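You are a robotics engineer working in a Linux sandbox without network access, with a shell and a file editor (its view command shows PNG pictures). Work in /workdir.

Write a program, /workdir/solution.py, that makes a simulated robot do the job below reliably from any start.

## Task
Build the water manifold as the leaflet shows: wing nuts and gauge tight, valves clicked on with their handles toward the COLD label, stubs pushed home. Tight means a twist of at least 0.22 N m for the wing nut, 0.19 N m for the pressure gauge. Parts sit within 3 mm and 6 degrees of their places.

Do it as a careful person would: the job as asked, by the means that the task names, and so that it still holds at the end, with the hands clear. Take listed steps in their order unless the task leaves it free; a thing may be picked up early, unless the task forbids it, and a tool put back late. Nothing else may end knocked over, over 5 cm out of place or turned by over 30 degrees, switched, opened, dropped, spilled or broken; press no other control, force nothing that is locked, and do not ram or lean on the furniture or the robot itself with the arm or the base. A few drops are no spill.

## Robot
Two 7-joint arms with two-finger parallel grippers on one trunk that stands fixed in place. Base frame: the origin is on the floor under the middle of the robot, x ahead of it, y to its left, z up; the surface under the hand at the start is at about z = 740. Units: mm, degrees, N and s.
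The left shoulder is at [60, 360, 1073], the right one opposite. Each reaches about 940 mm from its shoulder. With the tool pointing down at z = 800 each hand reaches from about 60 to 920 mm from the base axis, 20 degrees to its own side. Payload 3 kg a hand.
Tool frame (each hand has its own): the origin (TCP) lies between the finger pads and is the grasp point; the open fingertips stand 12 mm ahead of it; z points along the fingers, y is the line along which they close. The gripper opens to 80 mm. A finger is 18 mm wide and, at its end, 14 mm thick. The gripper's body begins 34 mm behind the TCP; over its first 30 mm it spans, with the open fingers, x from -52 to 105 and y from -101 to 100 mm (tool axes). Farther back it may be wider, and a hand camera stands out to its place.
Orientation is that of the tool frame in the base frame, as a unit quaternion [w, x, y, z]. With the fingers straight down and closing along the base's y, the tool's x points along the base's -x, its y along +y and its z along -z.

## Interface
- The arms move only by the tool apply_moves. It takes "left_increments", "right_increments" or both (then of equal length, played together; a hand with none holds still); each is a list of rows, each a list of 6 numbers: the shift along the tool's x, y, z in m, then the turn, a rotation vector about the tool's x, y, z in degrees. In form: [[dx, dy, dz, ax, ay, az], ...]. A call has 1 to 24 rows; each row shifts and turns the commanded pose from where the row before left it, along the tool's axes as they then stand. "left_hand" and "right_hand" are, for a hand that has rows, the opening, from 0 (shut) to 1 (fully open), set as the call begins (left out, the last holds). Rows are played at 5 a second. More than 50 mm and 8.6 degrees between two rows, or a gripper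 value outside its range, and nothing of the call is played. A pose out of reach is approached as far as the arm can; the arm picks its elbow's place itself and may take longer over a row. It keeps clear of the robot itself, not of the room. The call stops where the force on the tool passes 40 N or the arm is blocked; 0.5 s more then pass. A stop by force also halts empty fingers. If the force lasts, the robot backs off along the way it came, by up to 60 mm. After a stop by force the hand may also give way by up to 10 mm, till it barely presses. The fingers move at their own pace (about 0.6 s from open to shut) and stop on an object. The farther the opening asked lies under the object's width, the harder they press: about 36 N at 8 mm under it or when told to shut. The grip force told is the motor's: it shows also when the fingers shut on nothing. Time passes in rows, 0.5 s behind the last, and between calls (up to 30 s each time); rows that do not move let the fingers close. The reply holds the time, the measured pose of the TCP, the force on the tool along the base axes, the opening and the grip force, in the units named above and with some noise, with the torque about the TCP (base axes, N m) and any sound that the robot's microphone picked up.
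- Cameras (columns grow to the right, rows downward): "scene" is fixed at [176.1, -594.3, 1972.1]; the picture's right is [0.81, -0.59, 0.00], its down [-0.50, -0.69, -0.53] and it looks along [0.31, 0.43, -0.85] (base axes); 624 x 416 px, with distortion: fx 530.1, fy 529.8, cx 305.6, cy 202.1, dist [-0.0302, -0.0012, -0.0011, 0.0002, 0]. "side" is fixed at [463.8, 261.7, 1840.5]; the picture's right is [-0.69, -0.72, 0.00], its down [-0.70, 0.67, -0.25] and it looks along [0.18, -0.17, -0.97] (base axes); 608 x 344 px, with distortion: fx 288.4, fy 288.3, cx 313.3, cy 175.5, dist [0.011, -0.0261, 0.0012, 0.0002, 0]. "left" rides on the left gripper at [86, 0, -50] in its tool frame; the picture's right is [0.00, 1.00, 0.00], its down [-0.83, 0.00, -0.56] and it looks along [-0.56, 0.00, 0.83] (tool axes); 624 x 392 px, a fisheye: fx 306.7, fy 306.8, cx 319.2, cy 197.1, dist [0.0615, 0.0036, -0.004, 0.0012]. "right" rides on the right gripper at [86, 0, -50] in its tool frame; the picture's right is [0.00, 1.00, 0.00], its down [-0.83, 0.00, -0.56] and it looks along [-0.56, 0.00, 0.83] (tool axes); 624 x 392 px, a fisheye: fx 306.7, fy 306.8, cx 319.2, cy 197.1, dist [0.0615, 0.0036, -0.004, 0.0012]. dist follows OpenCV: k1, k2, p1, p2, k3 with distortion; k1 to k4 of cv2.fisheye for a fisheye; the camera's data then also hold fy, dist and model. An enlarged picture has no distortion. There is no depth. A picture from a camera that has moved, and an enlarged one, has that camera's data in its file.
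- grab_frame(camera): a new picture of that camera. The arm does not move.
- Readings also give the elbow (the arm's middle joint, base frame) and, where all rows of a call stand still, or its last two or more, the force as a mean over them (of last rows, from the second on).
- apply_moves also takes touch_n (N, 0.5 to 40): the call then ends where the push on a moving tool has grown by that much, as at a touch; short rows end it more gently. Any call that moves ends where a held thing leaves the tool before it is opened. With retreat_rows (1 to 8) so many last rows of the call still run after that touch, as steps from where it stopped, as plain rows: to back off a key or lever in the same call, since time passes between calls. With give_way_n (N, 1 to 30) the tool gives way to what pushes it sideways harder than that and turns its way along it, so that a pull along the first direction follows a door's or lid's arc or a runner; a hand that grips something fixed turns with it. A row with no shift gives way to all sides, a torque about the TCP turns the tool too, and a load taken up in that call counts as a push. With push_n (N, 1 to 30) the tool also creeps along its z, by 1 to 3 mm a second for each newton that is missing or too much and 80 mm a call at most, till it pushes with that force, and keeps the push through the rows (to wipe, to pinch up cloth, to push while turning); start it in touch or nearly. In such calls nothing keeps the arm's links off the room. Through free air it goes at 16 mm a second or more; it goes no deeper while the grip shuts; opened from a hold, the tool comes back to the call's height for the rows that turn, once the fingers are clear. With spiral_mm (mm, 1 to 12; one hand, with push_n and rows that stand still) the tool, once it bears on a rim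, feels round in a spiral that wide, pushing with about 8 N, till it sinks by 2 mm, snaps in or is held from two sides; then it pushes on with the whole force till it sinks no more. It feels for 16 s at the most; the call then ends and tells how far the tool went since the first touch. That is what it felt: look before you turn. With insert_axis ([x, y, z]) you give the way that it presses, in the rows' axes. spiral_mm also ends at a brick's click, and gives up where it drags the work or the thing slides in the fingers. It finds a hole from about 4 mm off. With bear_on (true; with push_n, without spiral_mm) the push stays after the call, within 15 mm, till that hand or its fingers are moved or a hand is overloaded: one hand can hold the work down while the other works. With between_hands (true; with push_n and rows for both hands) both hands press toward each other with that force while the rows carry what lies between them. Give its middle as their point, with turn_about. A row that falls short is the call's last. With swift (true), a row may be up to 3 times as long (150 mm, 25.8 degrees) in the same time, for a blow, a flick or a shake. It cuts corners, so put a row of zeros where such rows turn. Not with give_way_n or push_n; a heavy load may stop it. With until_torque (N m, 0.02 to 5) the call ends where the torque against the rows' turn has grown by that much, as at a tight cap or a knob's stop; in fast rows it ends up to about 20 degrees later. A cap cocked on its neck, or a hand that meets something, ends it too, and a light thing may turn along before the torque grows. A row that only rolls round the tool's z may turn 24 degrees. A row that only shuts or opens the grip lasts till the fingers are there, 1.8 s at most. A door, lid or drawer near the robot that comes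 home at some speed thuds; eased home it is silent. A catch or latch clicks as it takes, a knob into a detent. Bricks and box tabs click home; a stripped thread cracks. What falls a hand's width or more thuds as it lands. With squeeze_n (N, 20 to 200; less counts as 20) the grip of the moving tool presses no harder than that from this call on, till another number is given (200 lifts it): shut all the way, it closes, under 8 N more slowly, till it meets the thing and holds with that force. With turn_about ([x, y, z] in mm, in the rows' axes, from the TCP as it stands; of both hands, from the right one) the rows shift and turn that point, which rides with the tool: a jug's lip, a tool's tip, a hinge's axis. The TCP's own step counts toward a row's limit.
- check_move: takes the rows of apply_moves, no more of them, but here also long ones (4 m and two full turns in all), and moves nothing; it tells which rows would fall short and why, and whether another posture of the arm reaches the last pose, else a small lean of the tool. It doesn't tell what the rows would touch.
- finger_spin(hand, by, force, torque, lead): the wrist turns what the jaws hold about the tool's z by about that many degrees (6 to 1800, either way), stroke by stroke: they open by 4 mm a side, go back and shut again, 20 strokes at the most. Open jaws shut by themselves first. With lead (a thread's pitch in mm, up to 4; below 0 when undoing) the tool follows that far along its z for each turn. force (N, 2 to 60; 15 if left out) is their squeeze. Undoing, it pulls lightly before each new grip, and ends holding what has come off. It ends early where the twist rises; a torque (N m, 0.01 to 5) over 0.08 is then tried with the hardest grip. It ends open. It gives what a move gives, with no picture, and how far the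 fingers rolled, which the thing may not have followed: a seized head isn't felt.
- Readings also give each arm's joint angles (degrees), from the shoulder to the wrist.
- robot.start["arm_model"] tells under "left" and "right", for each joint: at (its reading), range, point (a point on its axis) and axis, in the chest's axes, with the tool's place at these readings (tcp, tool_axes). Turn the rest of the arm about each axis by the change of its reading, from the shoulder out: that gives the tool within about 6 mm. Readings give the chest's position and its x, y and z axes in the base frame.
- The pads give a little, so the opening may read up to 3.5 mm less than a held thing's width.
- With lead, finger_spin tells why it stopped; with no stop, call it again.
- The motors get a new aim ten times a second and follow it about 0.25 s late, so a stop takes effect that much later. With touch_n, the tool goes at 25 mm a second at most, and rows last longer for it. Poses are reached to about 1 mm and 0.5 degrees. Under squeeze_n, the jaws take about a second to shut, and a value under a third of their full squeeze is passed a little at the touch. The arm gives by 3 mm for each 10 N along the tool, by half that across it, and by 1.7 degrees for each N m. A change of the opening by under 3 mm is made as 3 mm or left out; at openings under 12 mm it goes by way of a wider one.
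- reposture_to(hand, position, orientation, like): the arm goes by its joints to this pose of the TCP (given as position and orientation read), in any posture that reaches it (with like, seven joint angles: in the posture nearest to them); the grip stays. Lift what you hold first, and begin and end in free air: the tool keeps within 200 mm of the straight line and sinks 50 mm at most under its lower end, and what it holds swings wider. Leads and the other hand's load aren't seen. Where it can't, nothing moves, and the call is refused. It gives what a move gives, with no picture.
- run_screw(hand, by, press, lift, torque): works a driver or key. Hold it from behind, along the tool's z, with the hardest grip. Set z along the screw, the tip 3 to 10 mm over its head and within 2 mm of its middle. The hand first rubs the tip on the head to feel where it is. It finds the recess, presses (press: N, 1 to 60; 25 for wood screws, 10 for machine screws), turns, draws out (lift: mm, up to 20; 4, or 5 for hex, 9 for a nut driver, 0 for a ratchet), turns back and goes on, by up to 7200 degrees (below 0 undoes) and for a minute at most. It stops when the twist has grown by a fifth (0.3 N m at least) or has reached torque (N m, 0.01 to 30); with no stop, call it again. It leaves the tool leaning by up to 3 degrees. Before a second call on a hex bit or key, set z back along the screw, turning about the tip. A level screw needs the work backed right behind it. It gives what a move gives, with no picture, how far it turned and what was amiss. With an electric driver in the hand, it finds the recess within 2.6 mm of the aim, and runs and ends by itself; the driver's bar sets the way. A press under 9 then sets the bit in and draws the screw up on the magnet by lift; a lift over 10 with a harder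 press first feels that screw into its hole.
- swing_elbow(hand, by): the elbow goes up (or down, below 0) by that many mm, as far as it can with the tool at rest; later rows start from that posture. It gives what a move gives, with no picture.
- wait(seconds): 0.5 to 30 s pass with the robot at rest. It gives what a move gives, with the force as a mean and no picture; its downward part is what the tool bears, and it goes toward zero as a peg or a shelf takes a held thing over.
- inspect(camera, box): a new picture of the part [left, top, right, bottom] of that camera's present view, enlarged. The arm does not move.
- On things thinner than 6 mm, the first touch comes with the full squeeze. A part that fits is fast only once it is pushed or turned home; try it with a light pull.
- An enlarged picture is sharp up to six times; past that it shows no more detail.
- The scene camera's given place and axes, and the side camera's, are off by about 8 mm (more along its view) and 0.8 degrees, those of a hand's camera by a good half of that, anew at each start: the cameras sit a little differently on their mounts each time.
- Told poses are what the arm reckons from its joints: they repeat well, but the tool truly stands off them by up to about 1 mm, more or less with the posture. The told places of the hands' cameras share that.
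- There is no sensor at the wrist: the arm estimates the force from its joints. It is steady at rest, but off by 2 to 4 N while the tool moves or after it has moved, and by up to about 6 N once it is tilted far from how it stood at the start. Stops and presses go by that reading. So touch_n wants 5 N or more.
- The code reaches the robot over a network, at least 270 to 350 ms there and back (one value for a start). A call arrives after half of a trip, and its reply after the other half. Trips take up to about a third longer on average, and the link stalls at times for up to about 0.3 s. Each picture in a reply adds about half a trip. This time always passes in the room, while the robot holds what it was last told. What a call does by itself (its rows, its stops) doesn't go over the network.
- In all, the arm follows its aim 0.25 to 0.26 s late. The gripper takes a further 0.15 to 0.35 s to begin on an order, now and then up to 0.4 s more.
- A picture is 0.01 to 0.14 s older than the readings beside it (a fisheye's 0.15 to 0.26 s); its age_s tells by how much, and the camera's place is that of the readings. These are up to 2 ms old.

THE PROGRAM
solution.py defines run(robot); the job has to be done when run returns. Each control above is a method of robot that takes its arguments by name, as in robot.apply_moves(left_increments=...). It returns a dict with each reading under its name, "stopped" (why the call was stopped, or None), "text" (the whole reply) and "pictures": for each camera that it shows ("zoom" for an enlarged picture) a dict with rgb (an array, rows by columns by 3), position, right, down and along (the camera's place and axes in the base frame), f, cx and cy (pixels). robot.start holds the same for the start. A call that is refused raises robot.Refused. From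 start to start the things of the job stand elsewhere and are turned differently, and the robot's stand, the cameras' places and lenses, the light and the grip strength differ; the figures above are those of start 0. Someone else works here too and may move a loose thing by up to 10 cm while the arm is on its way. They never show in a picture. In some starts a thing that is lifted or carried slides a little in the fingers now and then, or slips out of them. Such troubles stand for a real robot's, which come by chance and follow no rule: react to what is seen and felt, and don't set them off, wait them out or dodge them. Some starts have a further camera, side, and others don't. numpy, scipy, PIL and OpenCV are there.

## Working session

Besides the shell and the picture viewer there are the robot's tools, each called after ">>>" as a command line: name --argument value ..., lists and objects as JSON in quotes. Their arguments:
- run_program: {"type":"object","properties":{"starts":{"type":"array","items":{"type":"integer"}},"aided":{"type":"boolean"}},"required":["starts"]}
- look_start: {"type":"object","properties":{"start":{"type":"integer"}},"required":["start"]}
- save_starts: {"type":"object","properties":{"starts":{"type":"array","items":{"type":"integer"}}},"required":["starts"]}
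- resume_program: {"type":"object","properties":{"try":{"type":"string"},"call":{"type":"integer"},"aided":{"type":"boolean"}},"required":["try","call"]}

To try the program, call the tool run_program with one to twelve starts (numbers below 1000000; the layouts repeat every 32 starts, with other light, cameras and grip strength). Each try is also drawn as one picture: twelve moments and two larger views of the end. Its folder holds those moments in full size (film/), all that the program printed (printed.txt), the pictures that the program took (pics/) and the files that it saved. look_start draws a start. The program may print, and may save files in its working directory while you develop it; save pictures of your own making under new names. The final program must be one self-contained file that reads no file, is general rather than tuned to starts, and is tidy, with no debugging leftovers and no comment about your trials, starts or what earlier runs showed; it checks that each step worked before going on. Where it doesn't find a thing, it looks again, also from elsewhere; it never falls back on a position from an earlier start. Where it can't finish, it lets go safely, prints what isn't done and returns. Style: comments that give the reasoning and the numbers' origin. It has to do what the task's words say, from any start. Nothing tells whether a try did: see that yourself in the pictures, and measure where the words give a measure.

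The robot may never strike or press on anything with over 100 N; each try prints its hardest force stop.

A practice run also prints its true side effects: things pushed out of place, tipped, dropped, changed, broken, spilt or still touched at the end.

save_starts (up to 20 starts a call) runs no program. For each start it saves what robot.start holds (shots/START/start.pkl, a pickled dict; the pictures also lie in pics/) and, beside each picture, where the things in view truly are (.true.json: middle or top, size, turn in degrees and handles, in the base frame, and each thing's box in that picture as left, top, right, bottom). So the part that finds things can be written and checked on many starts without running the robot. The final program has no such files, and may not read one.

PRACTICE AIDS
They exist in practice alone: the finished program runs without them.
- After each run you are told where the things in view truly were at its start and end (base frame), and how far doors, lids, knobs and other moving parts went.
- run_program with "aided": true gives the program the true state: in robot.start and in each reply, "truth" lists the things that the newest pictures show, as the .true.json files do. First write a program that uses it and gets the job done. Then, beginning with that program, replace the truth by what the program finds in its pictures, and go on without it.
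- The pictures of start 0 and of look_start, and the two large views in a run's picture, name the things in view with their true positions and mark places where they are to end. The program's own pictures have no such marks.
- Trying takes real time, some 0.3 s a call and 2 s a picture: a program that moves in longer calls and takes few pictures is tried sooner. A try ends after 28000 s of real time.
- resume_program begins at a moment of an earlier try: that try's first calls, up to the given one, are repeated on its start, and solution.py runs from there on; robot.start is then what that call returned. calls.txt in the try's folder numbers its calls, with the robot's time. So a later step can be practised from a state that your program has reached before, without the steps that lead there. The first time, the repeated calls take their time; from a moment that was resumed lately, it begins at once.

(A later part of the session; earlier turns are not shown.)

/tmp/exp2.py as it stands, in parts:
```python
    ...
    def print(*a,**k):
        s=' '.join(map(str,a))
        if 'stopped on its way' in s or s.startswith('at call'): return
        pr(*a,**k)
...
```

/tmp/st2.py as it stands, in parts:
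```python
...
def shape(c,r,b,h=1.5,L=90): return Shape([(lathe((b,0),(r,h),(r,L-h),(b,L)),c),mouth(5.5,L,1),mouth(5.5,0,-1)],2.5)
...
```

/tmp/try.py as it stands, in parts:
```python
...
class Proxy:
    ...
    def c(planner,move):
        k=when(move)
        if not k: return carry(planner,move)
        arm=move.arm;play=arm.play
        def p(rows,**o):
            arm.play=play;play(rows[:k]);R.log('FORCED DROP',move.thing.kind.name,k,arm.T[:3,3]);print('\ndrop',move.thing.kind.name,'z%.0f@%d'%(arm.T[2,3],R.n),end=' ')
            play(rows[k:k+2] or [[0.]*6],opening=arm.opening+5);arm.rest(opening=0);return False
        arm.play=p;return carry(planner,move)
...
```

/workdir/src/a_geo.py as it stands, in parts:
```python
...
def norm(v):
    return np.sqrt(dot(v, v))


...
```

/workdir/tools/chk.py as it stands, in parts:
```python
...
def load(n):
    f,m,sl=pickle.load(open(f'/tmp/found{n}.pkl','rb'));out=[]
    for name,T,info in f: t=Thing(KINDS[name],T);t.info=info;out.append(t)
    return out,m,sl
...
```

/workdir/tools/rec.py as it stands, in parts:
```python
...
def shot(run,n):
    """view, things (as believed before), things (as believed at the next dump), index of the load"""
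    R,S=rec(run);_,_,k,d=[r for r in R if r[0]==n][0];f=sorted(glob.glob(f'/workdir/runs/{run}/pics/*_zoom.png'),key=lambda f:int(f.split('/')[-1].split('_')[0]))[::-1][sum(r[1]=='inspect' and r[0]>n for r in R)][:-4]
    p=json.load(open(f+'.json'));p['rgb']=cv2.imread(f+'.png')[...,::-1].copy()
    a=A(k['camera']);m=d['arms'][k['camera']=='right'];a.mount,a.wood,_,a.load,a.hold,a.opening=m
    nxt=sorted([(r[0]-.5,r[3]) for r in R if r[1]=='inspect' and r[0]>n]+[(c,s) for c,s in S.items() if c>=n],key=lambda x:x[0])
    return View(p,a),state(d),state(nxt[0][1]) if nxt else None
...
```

```bash
cd /workdir; cat > /tmp/stops.py <<'E'
import sys,glob,cv2,numpy as np,re
# the pictures just before every re-survey, with the survey's first ones
s=sys.argv[1]; d=f'runs/044_start{s}'
calls=[l.split() for l in open(d+'/calls.txt')]
zs=sorted(glob.glob(d+'/pics/*_zoom.png'),key=lambda p:int(re.findall(r'(\d+)_zoom',p)[0]))
ins=[(int(c[0]),float(c[1])) for c in calls if c[3]=='inspect']
print(len(zs),len(ins))
sel=[int(a) for a in sys.argv[2:]]
ims=[]
for (n,t),p in zip(ins,zs):
    if n in sel:
        im=cv2.imread(p); h,w=im.shape[:2]; k=min(400/w,280/h); im=cv2.resize(im,None,fx=k,fy=k)
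        o=np.zeros((280,400,3),np.uint8); o[:im.shape[0],:im.shape[1]]=im
        cv2.putText(o,f'{n} {t:.0f}s',(5,22),0,0.7,(0,255,255),2); ims.append(o)
while len(ims)%4: ims.append(ims[0]*0)
cv2.imwrite(f'/tmp/stops{s}.png',np.vstack([np.hstack(ims[i:i+4]) for i in range(0,len(ims),4)]))
E
python3 /tmp/stops.py 256 29 38 40 43 66 75 77 79 102 111 113 115; sed -n '/    def play/,/    def rows/p' solution.py | head -60
```

```text
187 187
    def play(self, rows, opening=None, **options):
        """Plays the rows; False if they were cut short."""
        if opening is not None:
            options[f'{self.name}_hand'] = float(np.clip(opening / 80, 0, 1))
        for i in range(0, len(rows), 24):
            self.read(self.robot.apply_moves(**{f'{self.name}_increments': rows[i:i + 24]}, **options))
            for row in np.array(rows[i:i + 24]):
                self.aim = self.aim @ nudge(np.eye(4), np.r_[1000 * row[:3], np.radians(row[3:])])
            if self.stopped or 'push_n' in options:
                self.aim = self.T
            if self.stopped:
                return False
        return True

    def move(self, *path, stride=45, **options):
        return self.play(self.rows(path, stride), **options)

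    def rest(self, rows=1, **options):
        return self.play([[0.0] * 6] * rows, **options)

    def descend(self, goal, gentle, touch=8, **options):
        """Lines up over goal and comes straight down to it, unless it touches something. The last
        gentle mm go at 10 mm/s, so that the late stop adds only a few newtons."""
        height = self.aim[2, 3] - goal[2, 3]
        over, near = shift(z=height) @ goal, shift(z=min(height, gentle)) @ goal
        rows = self.rows([self.aim] * ('opening' in options) + [over, near]) + self.rows([goal], 2, near)
        return self.play(rows, touch_n=touch, **options)

    def unwind(self):
        """At the parking place: undoes the sideways drift that the elbow gathers over many moves."""
        if np.abs(self.joints - self.PARKED).max() > 12:
            orientation = np.roll(Rot.from_matrix(self.park[:3, :3]).as_quat(), 1)
            with contextlib.suppress(self.robot.Refused):
                self.read(self.robot.reposture_to(hand=self.name, position=self.park[:3, 3].tolist(),
                                                  orientation=orientation.tolist(), like=self.PARKED))
                self.aim = self.T

    def way(self, A, B):
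        """The cost of travel between poses, about a third of the seconds that it takes."""
        roll = np.abs(self.reach.winding(B) - self.reach.winding(A))
        return norm(B[..., :3, 3] - A[..., :3, 3]) / 700 + roll / 130

    def line(self, A, B):
        """Poses from A to B. Roll and lean change evenly as seen from the shoulder, so that the
        joints stay between their values at the ends; the line bends only to keep off the shoulder."""
        ends = np.array([A, B])
        facing = lambda points: turn('z', self.reach.middle_roll(points))
        outward = lambda points: (points - self.reach.shoulder) * [1, 1, 0]
        own = inv(facing(ends[:, :3, 3])) @ ends
        values = np.c_[ends[:, :3, 3], offset(turn('z', roll_of(own)) @ DOWN, own)[:, 3:], roll_of(own)]
        nearest = min(480, *norm(outward(ends[:, :3, 3])))
        for n in range(1, 80):
            p, lean, roll = np.split(np.linspace(*values, n + 1), [3, 6], 1)
            p = p + unit(outward(p)) * np.maximum(nearest - norm(outward(p)), 0)[:, None]
            poses = pose(p=p) @ facing(p) @ nudge(turn('z', roll[:, 0]) @ DOWN, np.c_[0 * p, lean])
            steps = offset(poses[:-1], poses[1:])
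            if norm(steps[:, :3]).max() < 38 and np.degrees(norm(steps[:, 3:])).max() < 8.3:
                break
        return poses
```

View /tmp/stops256.png

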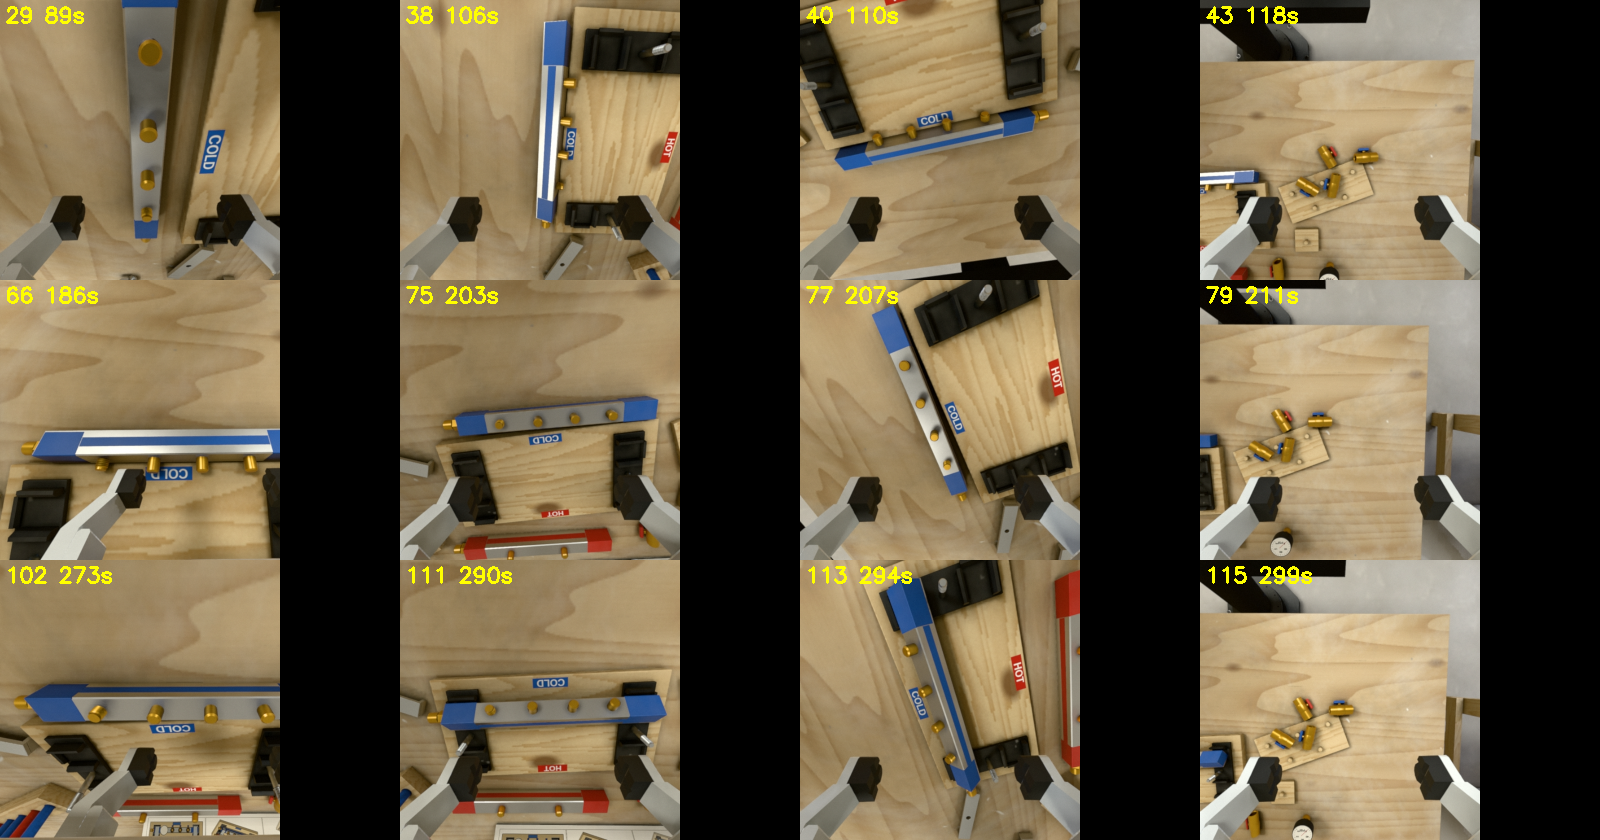

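```bash
cd /workdir; cat > /tmp/stops2.py <<'E'
import sys,glob,cv2,numpy as np,re,json
s=sys.argv[1]; d=f'runs/044_start{s}'
calls=[l.split() for l in open(d+'/calls.txt')]
zs=sorted(glob.glob(d+'/pics/*_zoom.png'),key=lambda p:int(re.findall(r'(\d+)_zoom',p)[0]))
ins=[(int(c[0]),float(c[1])) for c in calls if c[3]=='inspect']
pos=np.array([json.load(open(p[:-4]+'.json'))['position'] for p in zs])
# a survey is recognised by its pictures from the same places as the first one's
hit=[i for i in range(len(pos)) if np.linalg.norm(pos[i]-pos[1])<25 ]
print(s,len(zs),len(ins),[ins[i] for i in hit])
ims=[]
for h in hit[1:]:
    for i in range(h-6,h):
        im=cv2.imread(zs[i]); hh,w=im.shape[:2]; k=min(260/w,260/hh); im=cv2.resize(im,None,fx=k,fy=k)
        o=np.zeros((260,260,3),np.uint8); o[:im.shape[0],:im.shape[1]]=im
        cv2.putText(o,f'{ins[i][0]} {ins[i][1]:.0f}s',(5,22),0,0.7,(0,255,255),2); ims.append(o)
cv2.imwrite(f'/tmp/stops{s}.png',np.vstack([np.hstack(ims[i:i+6]) for i in range(0,len(ims),6)]))
E
for s in 256 260 261 270 263; do python3 /tmp/stops2.py $s; done
```

```text
256 187 187 [(7, 11.9), (117, 302.1)]
260 221 221 [(7, 12.4), (107, 309.0), (374, 973.0)]
261 178 178 [(7, 11.9), (446, 1045.5)]
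270 182 182 [(7, 12.5), (464, 1031.9)]
263 194 194 [(8, 12.9), (590, 1355.1)]
```

```bash
cd /workdir; cat > /tmp/stops2.py <<'E'
import sys,glob,cv2,numpy as np,re,json
s=sys.argv[1]; d=f'runs/044_start{s}'
calls=[l.split() for l in open(d+'/calls.txt')]
zs=sorted(glob.glob(d+'/pics/*_zoom.png'),key=lambda p:int(re.findall(r'(\d+)_zoom',p)[0]))
ins=[(int(c[0]),float(c[1])) for c in calls if c[3]=='inspect']
pos=np.array([json.load(open(p[:-4]+'.json'))['position'] for p in zs])
high=pos[:,2]>1040
runs=[];i=0
while i<len(pos):
    if high[i]:
        j=i
        while j<len(pos) and high[j]: j+=1
        if j-i>=4: runs.append((i,j))
        i=j
    else: i+=1
print(s,[(ins[a],b-a) for a,b in runs])
ims=[]
for h,_ in runs[1:]:
    for i in range(h-5,h+1):
        im=cv2.imread(zs[i]); hh,w=im.shape[:2]; k=min(260/w,260/hh); im=cv2.resize(im,None,fx=k,fy=k)
        o=np.zeros((260,260,3),np.uint8); o[:im.shape[0],:im.shape[1]]=im
        cv2.putText(o,f'{ins[i][0]} {ins[i][1]:.0f}s',(5,22),0,0.7,(0,255,255),2); ims.append(o)
cv2.imwrite(f'/tmp/stops{s}.png',np.vstack([np.hstack(ims[i:i+6]) for i in range(0,len(ims),6)]))
E
for s in 256 260 261 270 263; do python3 /tmp/stops2.py $s; done
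```

```text
256 [((5, 8.3), 10), ((43, 117.8), 10), ((79, 211.3), 10), ((115, 298.6), 10), ((664, 1516.5), 10)]
260 [((5, 8.6), 10), ((42, 117.9), 10), ((79, 226.1), 10), ((105, 304.5), 10), ((150, 429.8), 10), ((236, 652.2), 10), ((372, 969.1), 10), ((704, 1755.5), 10)]
261 [((5, 8.3), 10), ((48, 121.8), 10), ((84, 227.9), 10), ((444, 1041.9), 10), ((500, 1182.0), 10)]
270 [((5, 8.7), 10), ((86, 214.3), 10), ((125, 308.2), 10), ((462, 1028.1), 10), ((584, 1349.1), 10)]
263 [((6, 9.4), 10), ((462, 1047.7), 10), ((554, 1274.3), 10), ((588, 1351.5), 10)]
```

View /tmp/stops256.png

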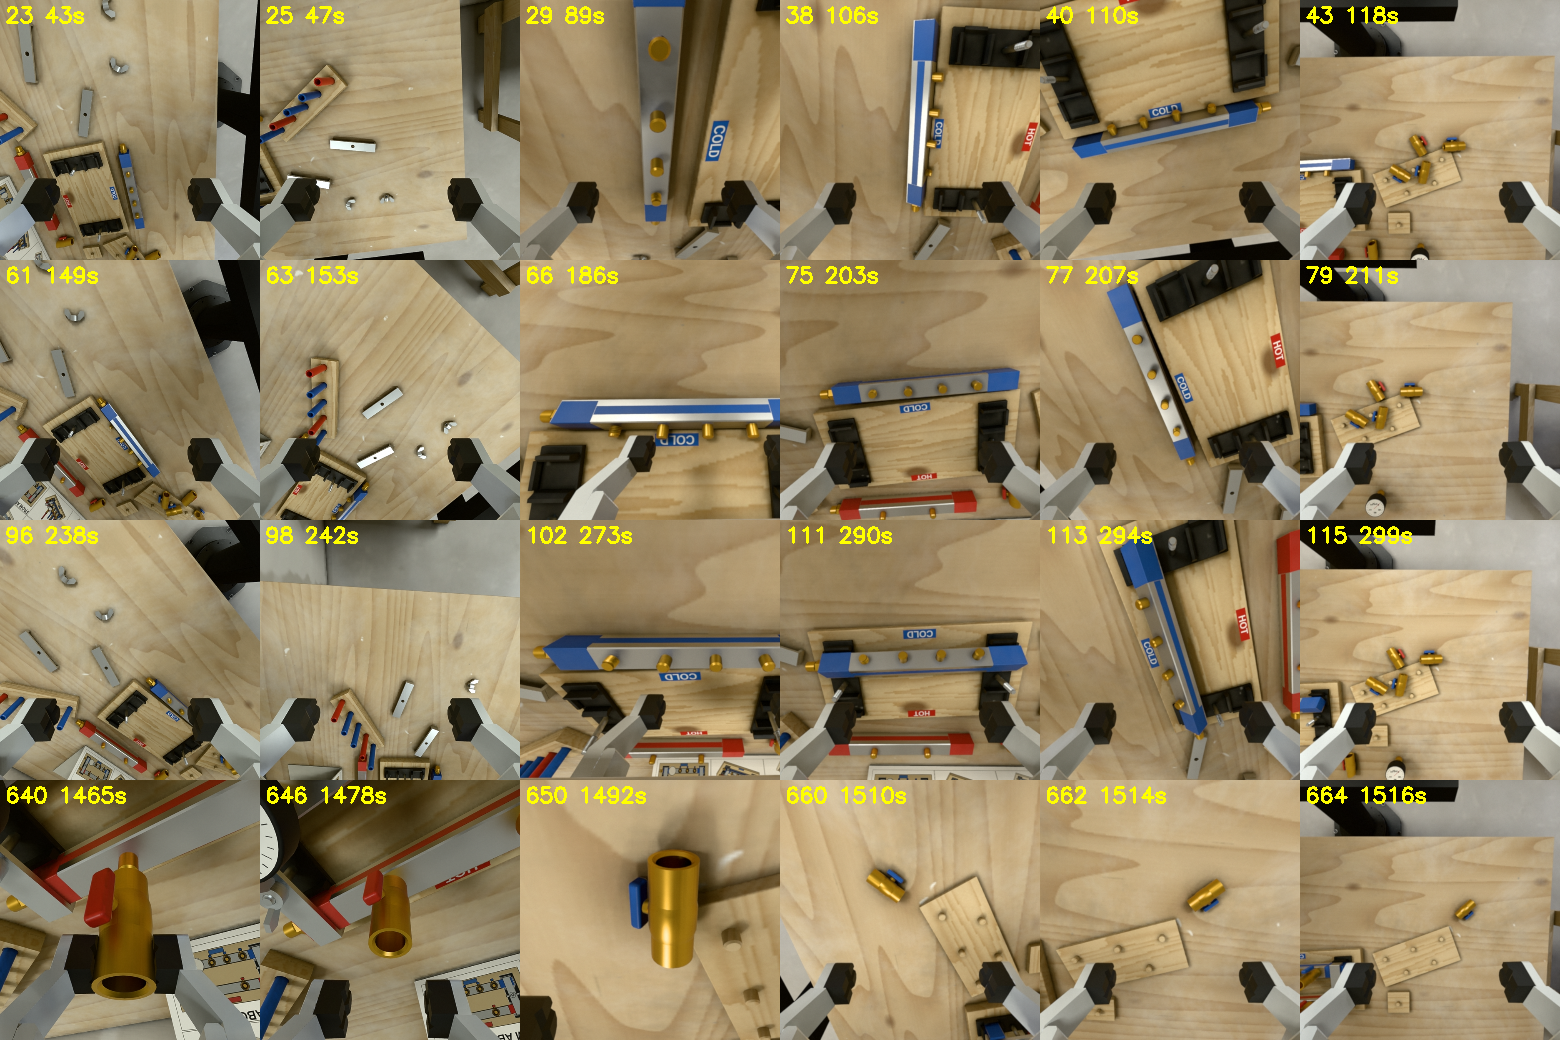

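View /tmp/stops260.png

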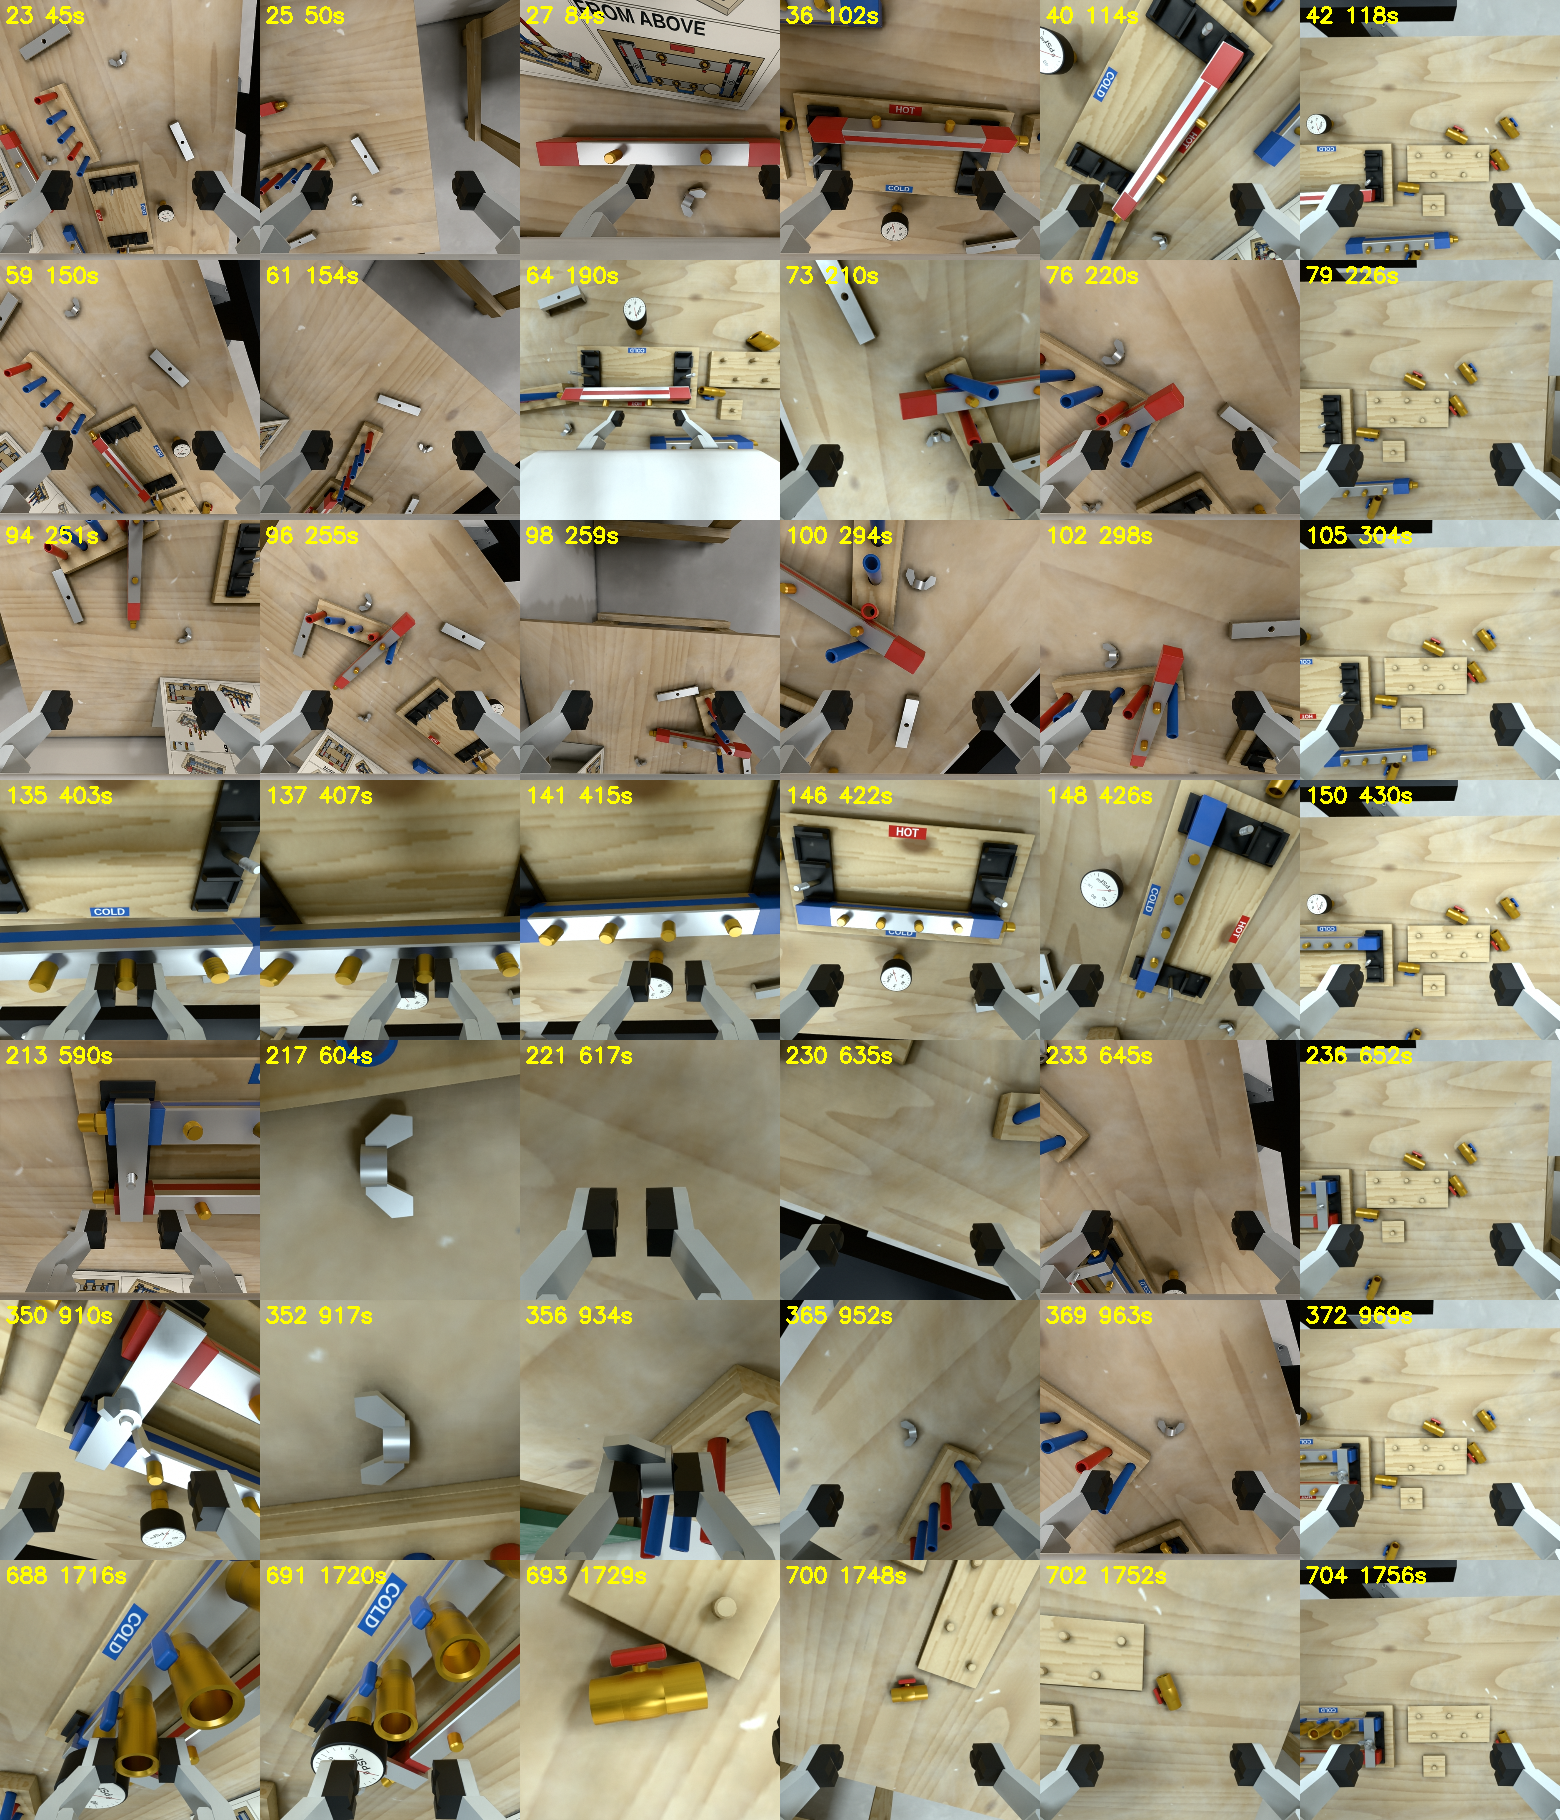

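View /tmp/stops261.png

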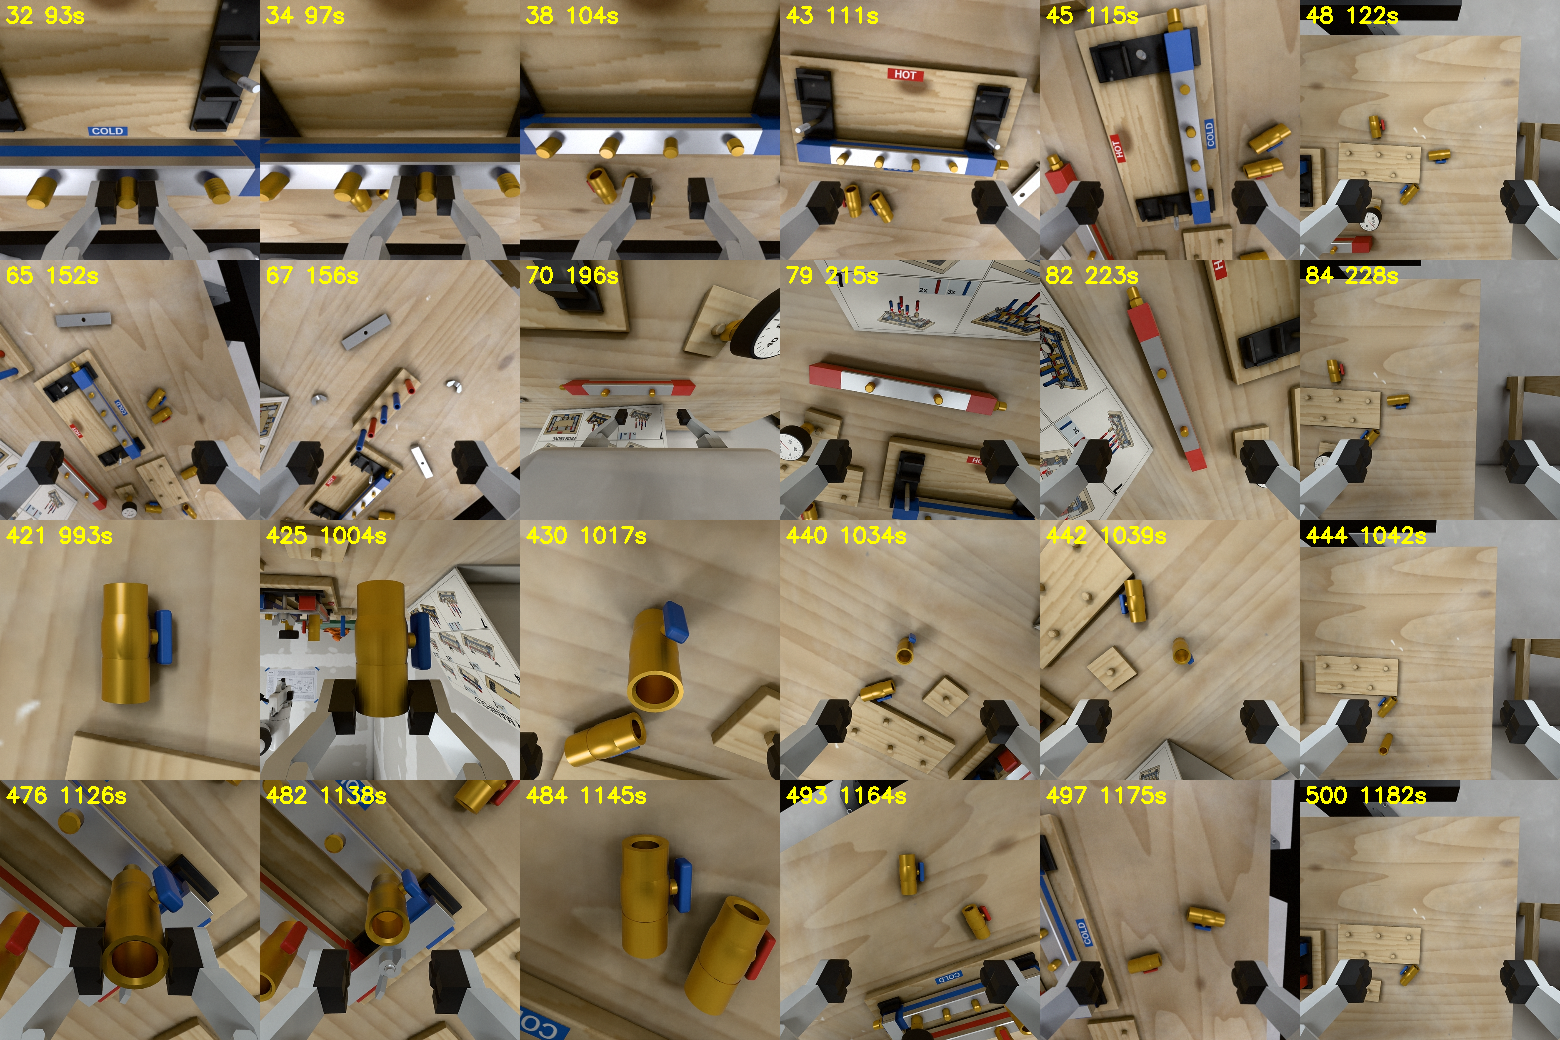

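View /tmp/stops270.png

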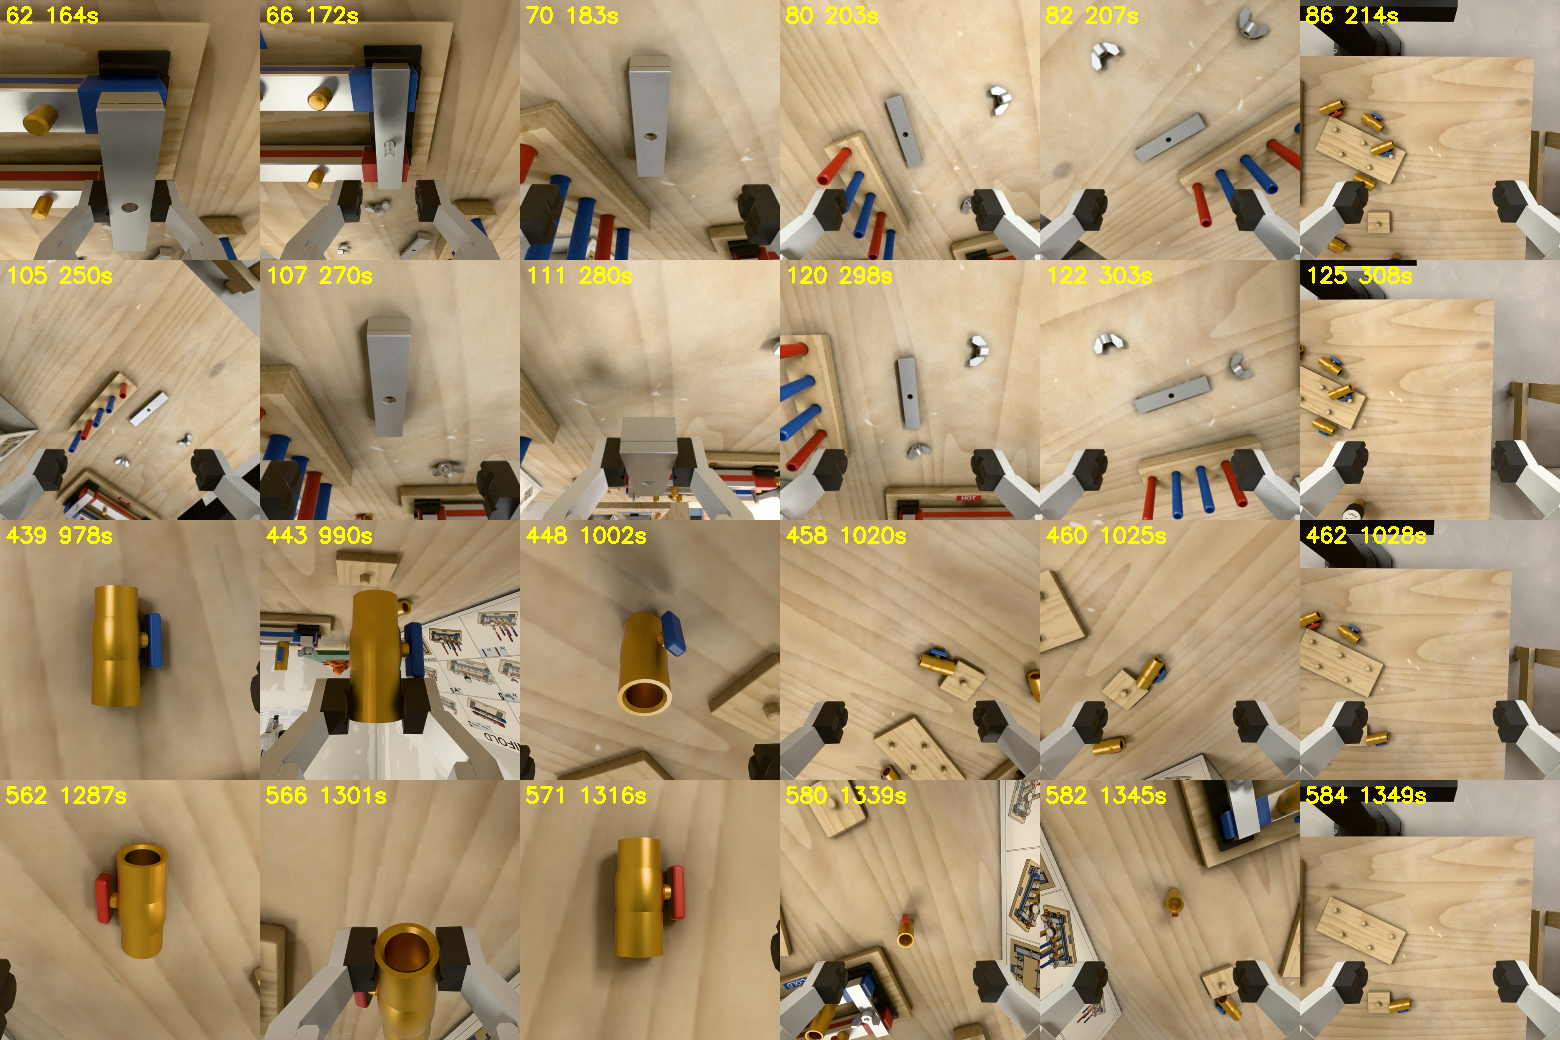

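View /tmp/stops263.png

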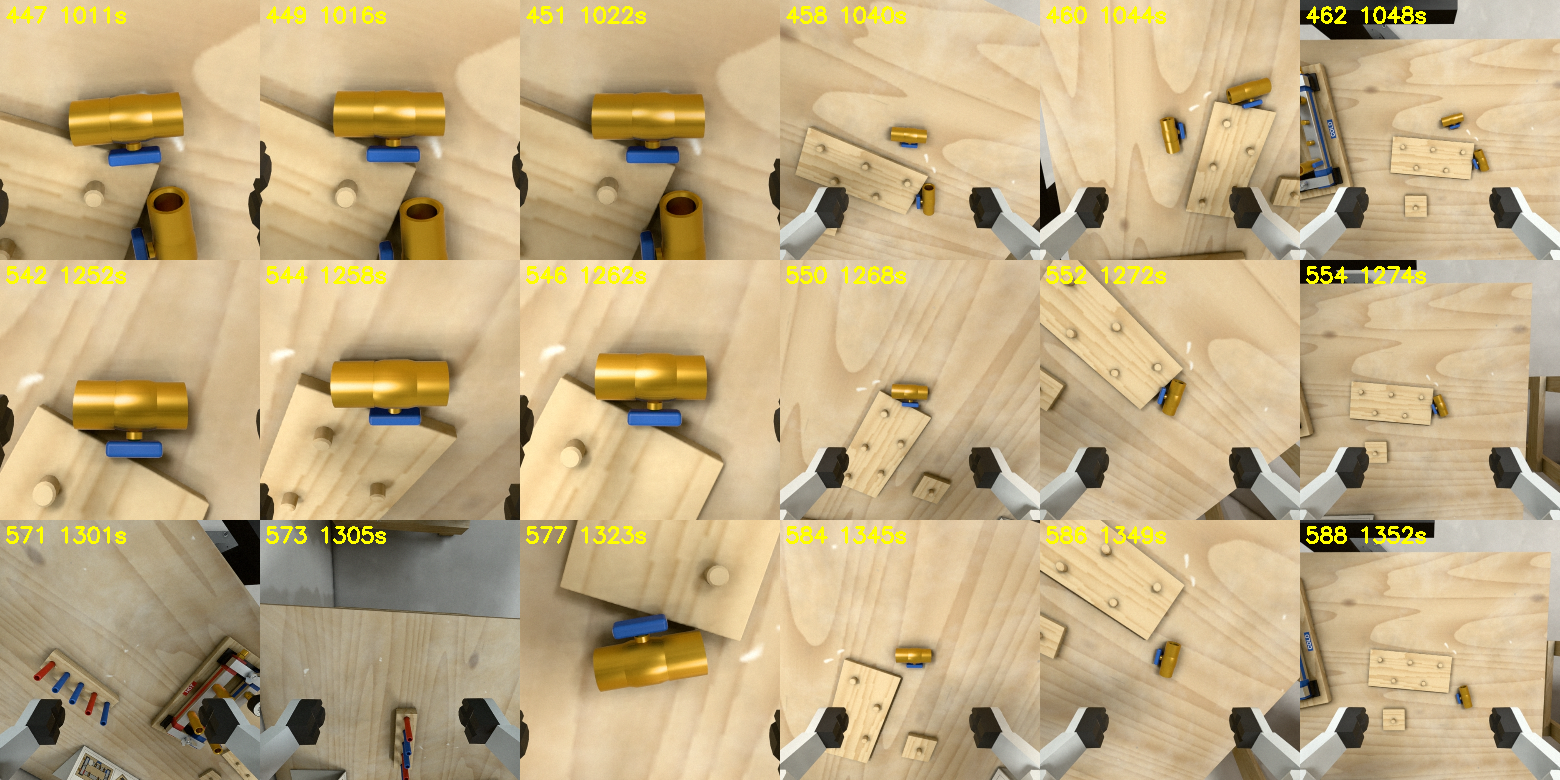

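```bash
cd /workdir; python3 - <<'E'
W={256:[(29,38),(66,75),(102,111),(650,660)],260:[(27,36),(64,73),(217,230)],261:[(70,79),(430,440),(484,493)],270:[(70,80),(448,458),(571,580),(111,120)]}
for s,ws in W.items():
    c=[l.split() for l in open(f'runs/044_start{s}/calls.txt')]
    t={int(x[0]):float(x[1]) for x in c}
    for a,b in ws: print(s,a,[round(t[i]-t[i-1],1) for i in range(a+1,b)])
E
cmp solution.py old/solution_0840_clean.py && cmp solution.py runs/044_start271/solution.py && echo "solution.py is the tested file"; python3 -m py_compile solution.py && echo compiles
```

```text
256 29 [5.8, 1.4, 1.6, 1.4, 1.3, 1.8, 1.3, 1.9]
256 66 [5.3, 1.4, 1.3, 1.4, 1.2, 1.6, 1.3, 2.4]
256 102 [5.4, 1.4, 2.1, 1.5, 1.2, 1.6, 1.3, 1.9]
256 650 [5.6, 1.4, 1.6, 1.4, 1.4, 1.9, 1.5, 1.3, 1.8]
260 27 [5.4, 1.3, 3.5, 1.3, 1.5, 1.3, 1.7, 1.5]
260 64 [5.1, 1.5, 4.6, 1.5, 1.5, 1.7, 1.3, 2.6]
260 217 [7.2, 1.4, 3.5, 0.3, 1.8, 1.3, 7.0, 1.3, 1.9, 1.3, 1.3, 1.8]
261 70 [5.0, 1.4, 1.4, 1.5, 1.2, 1.6, 1.3, 5.3]
261 430 [4.7, 1.5, 1.7, 1.4, 1.3, 1.8, 1.2, 1.3, 2.1]
261 484 [6.4, 1.4, 2.7, 1.4, 1.5, 1.8, 1.3, 2.0]
270 70 [6.2, 1.5, 1.9, 1.5, 1.3, 1.4, 1.4, 1.7, 1.9]
270 448 [4.7, 1.5, 1.4, 1.4, 1.3, 1.9, 1.5, 1.3, 2.4]
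270 571 [5.8, 1.5, 4.7, 1.5, 1.5, 1.9, 1.3, 4.1]
270 111 [1.8, 1.5, 1.3, 1.6, 6.5, 1.4, 1.9, 2.0]
solution.py is the tested file
compiles
```

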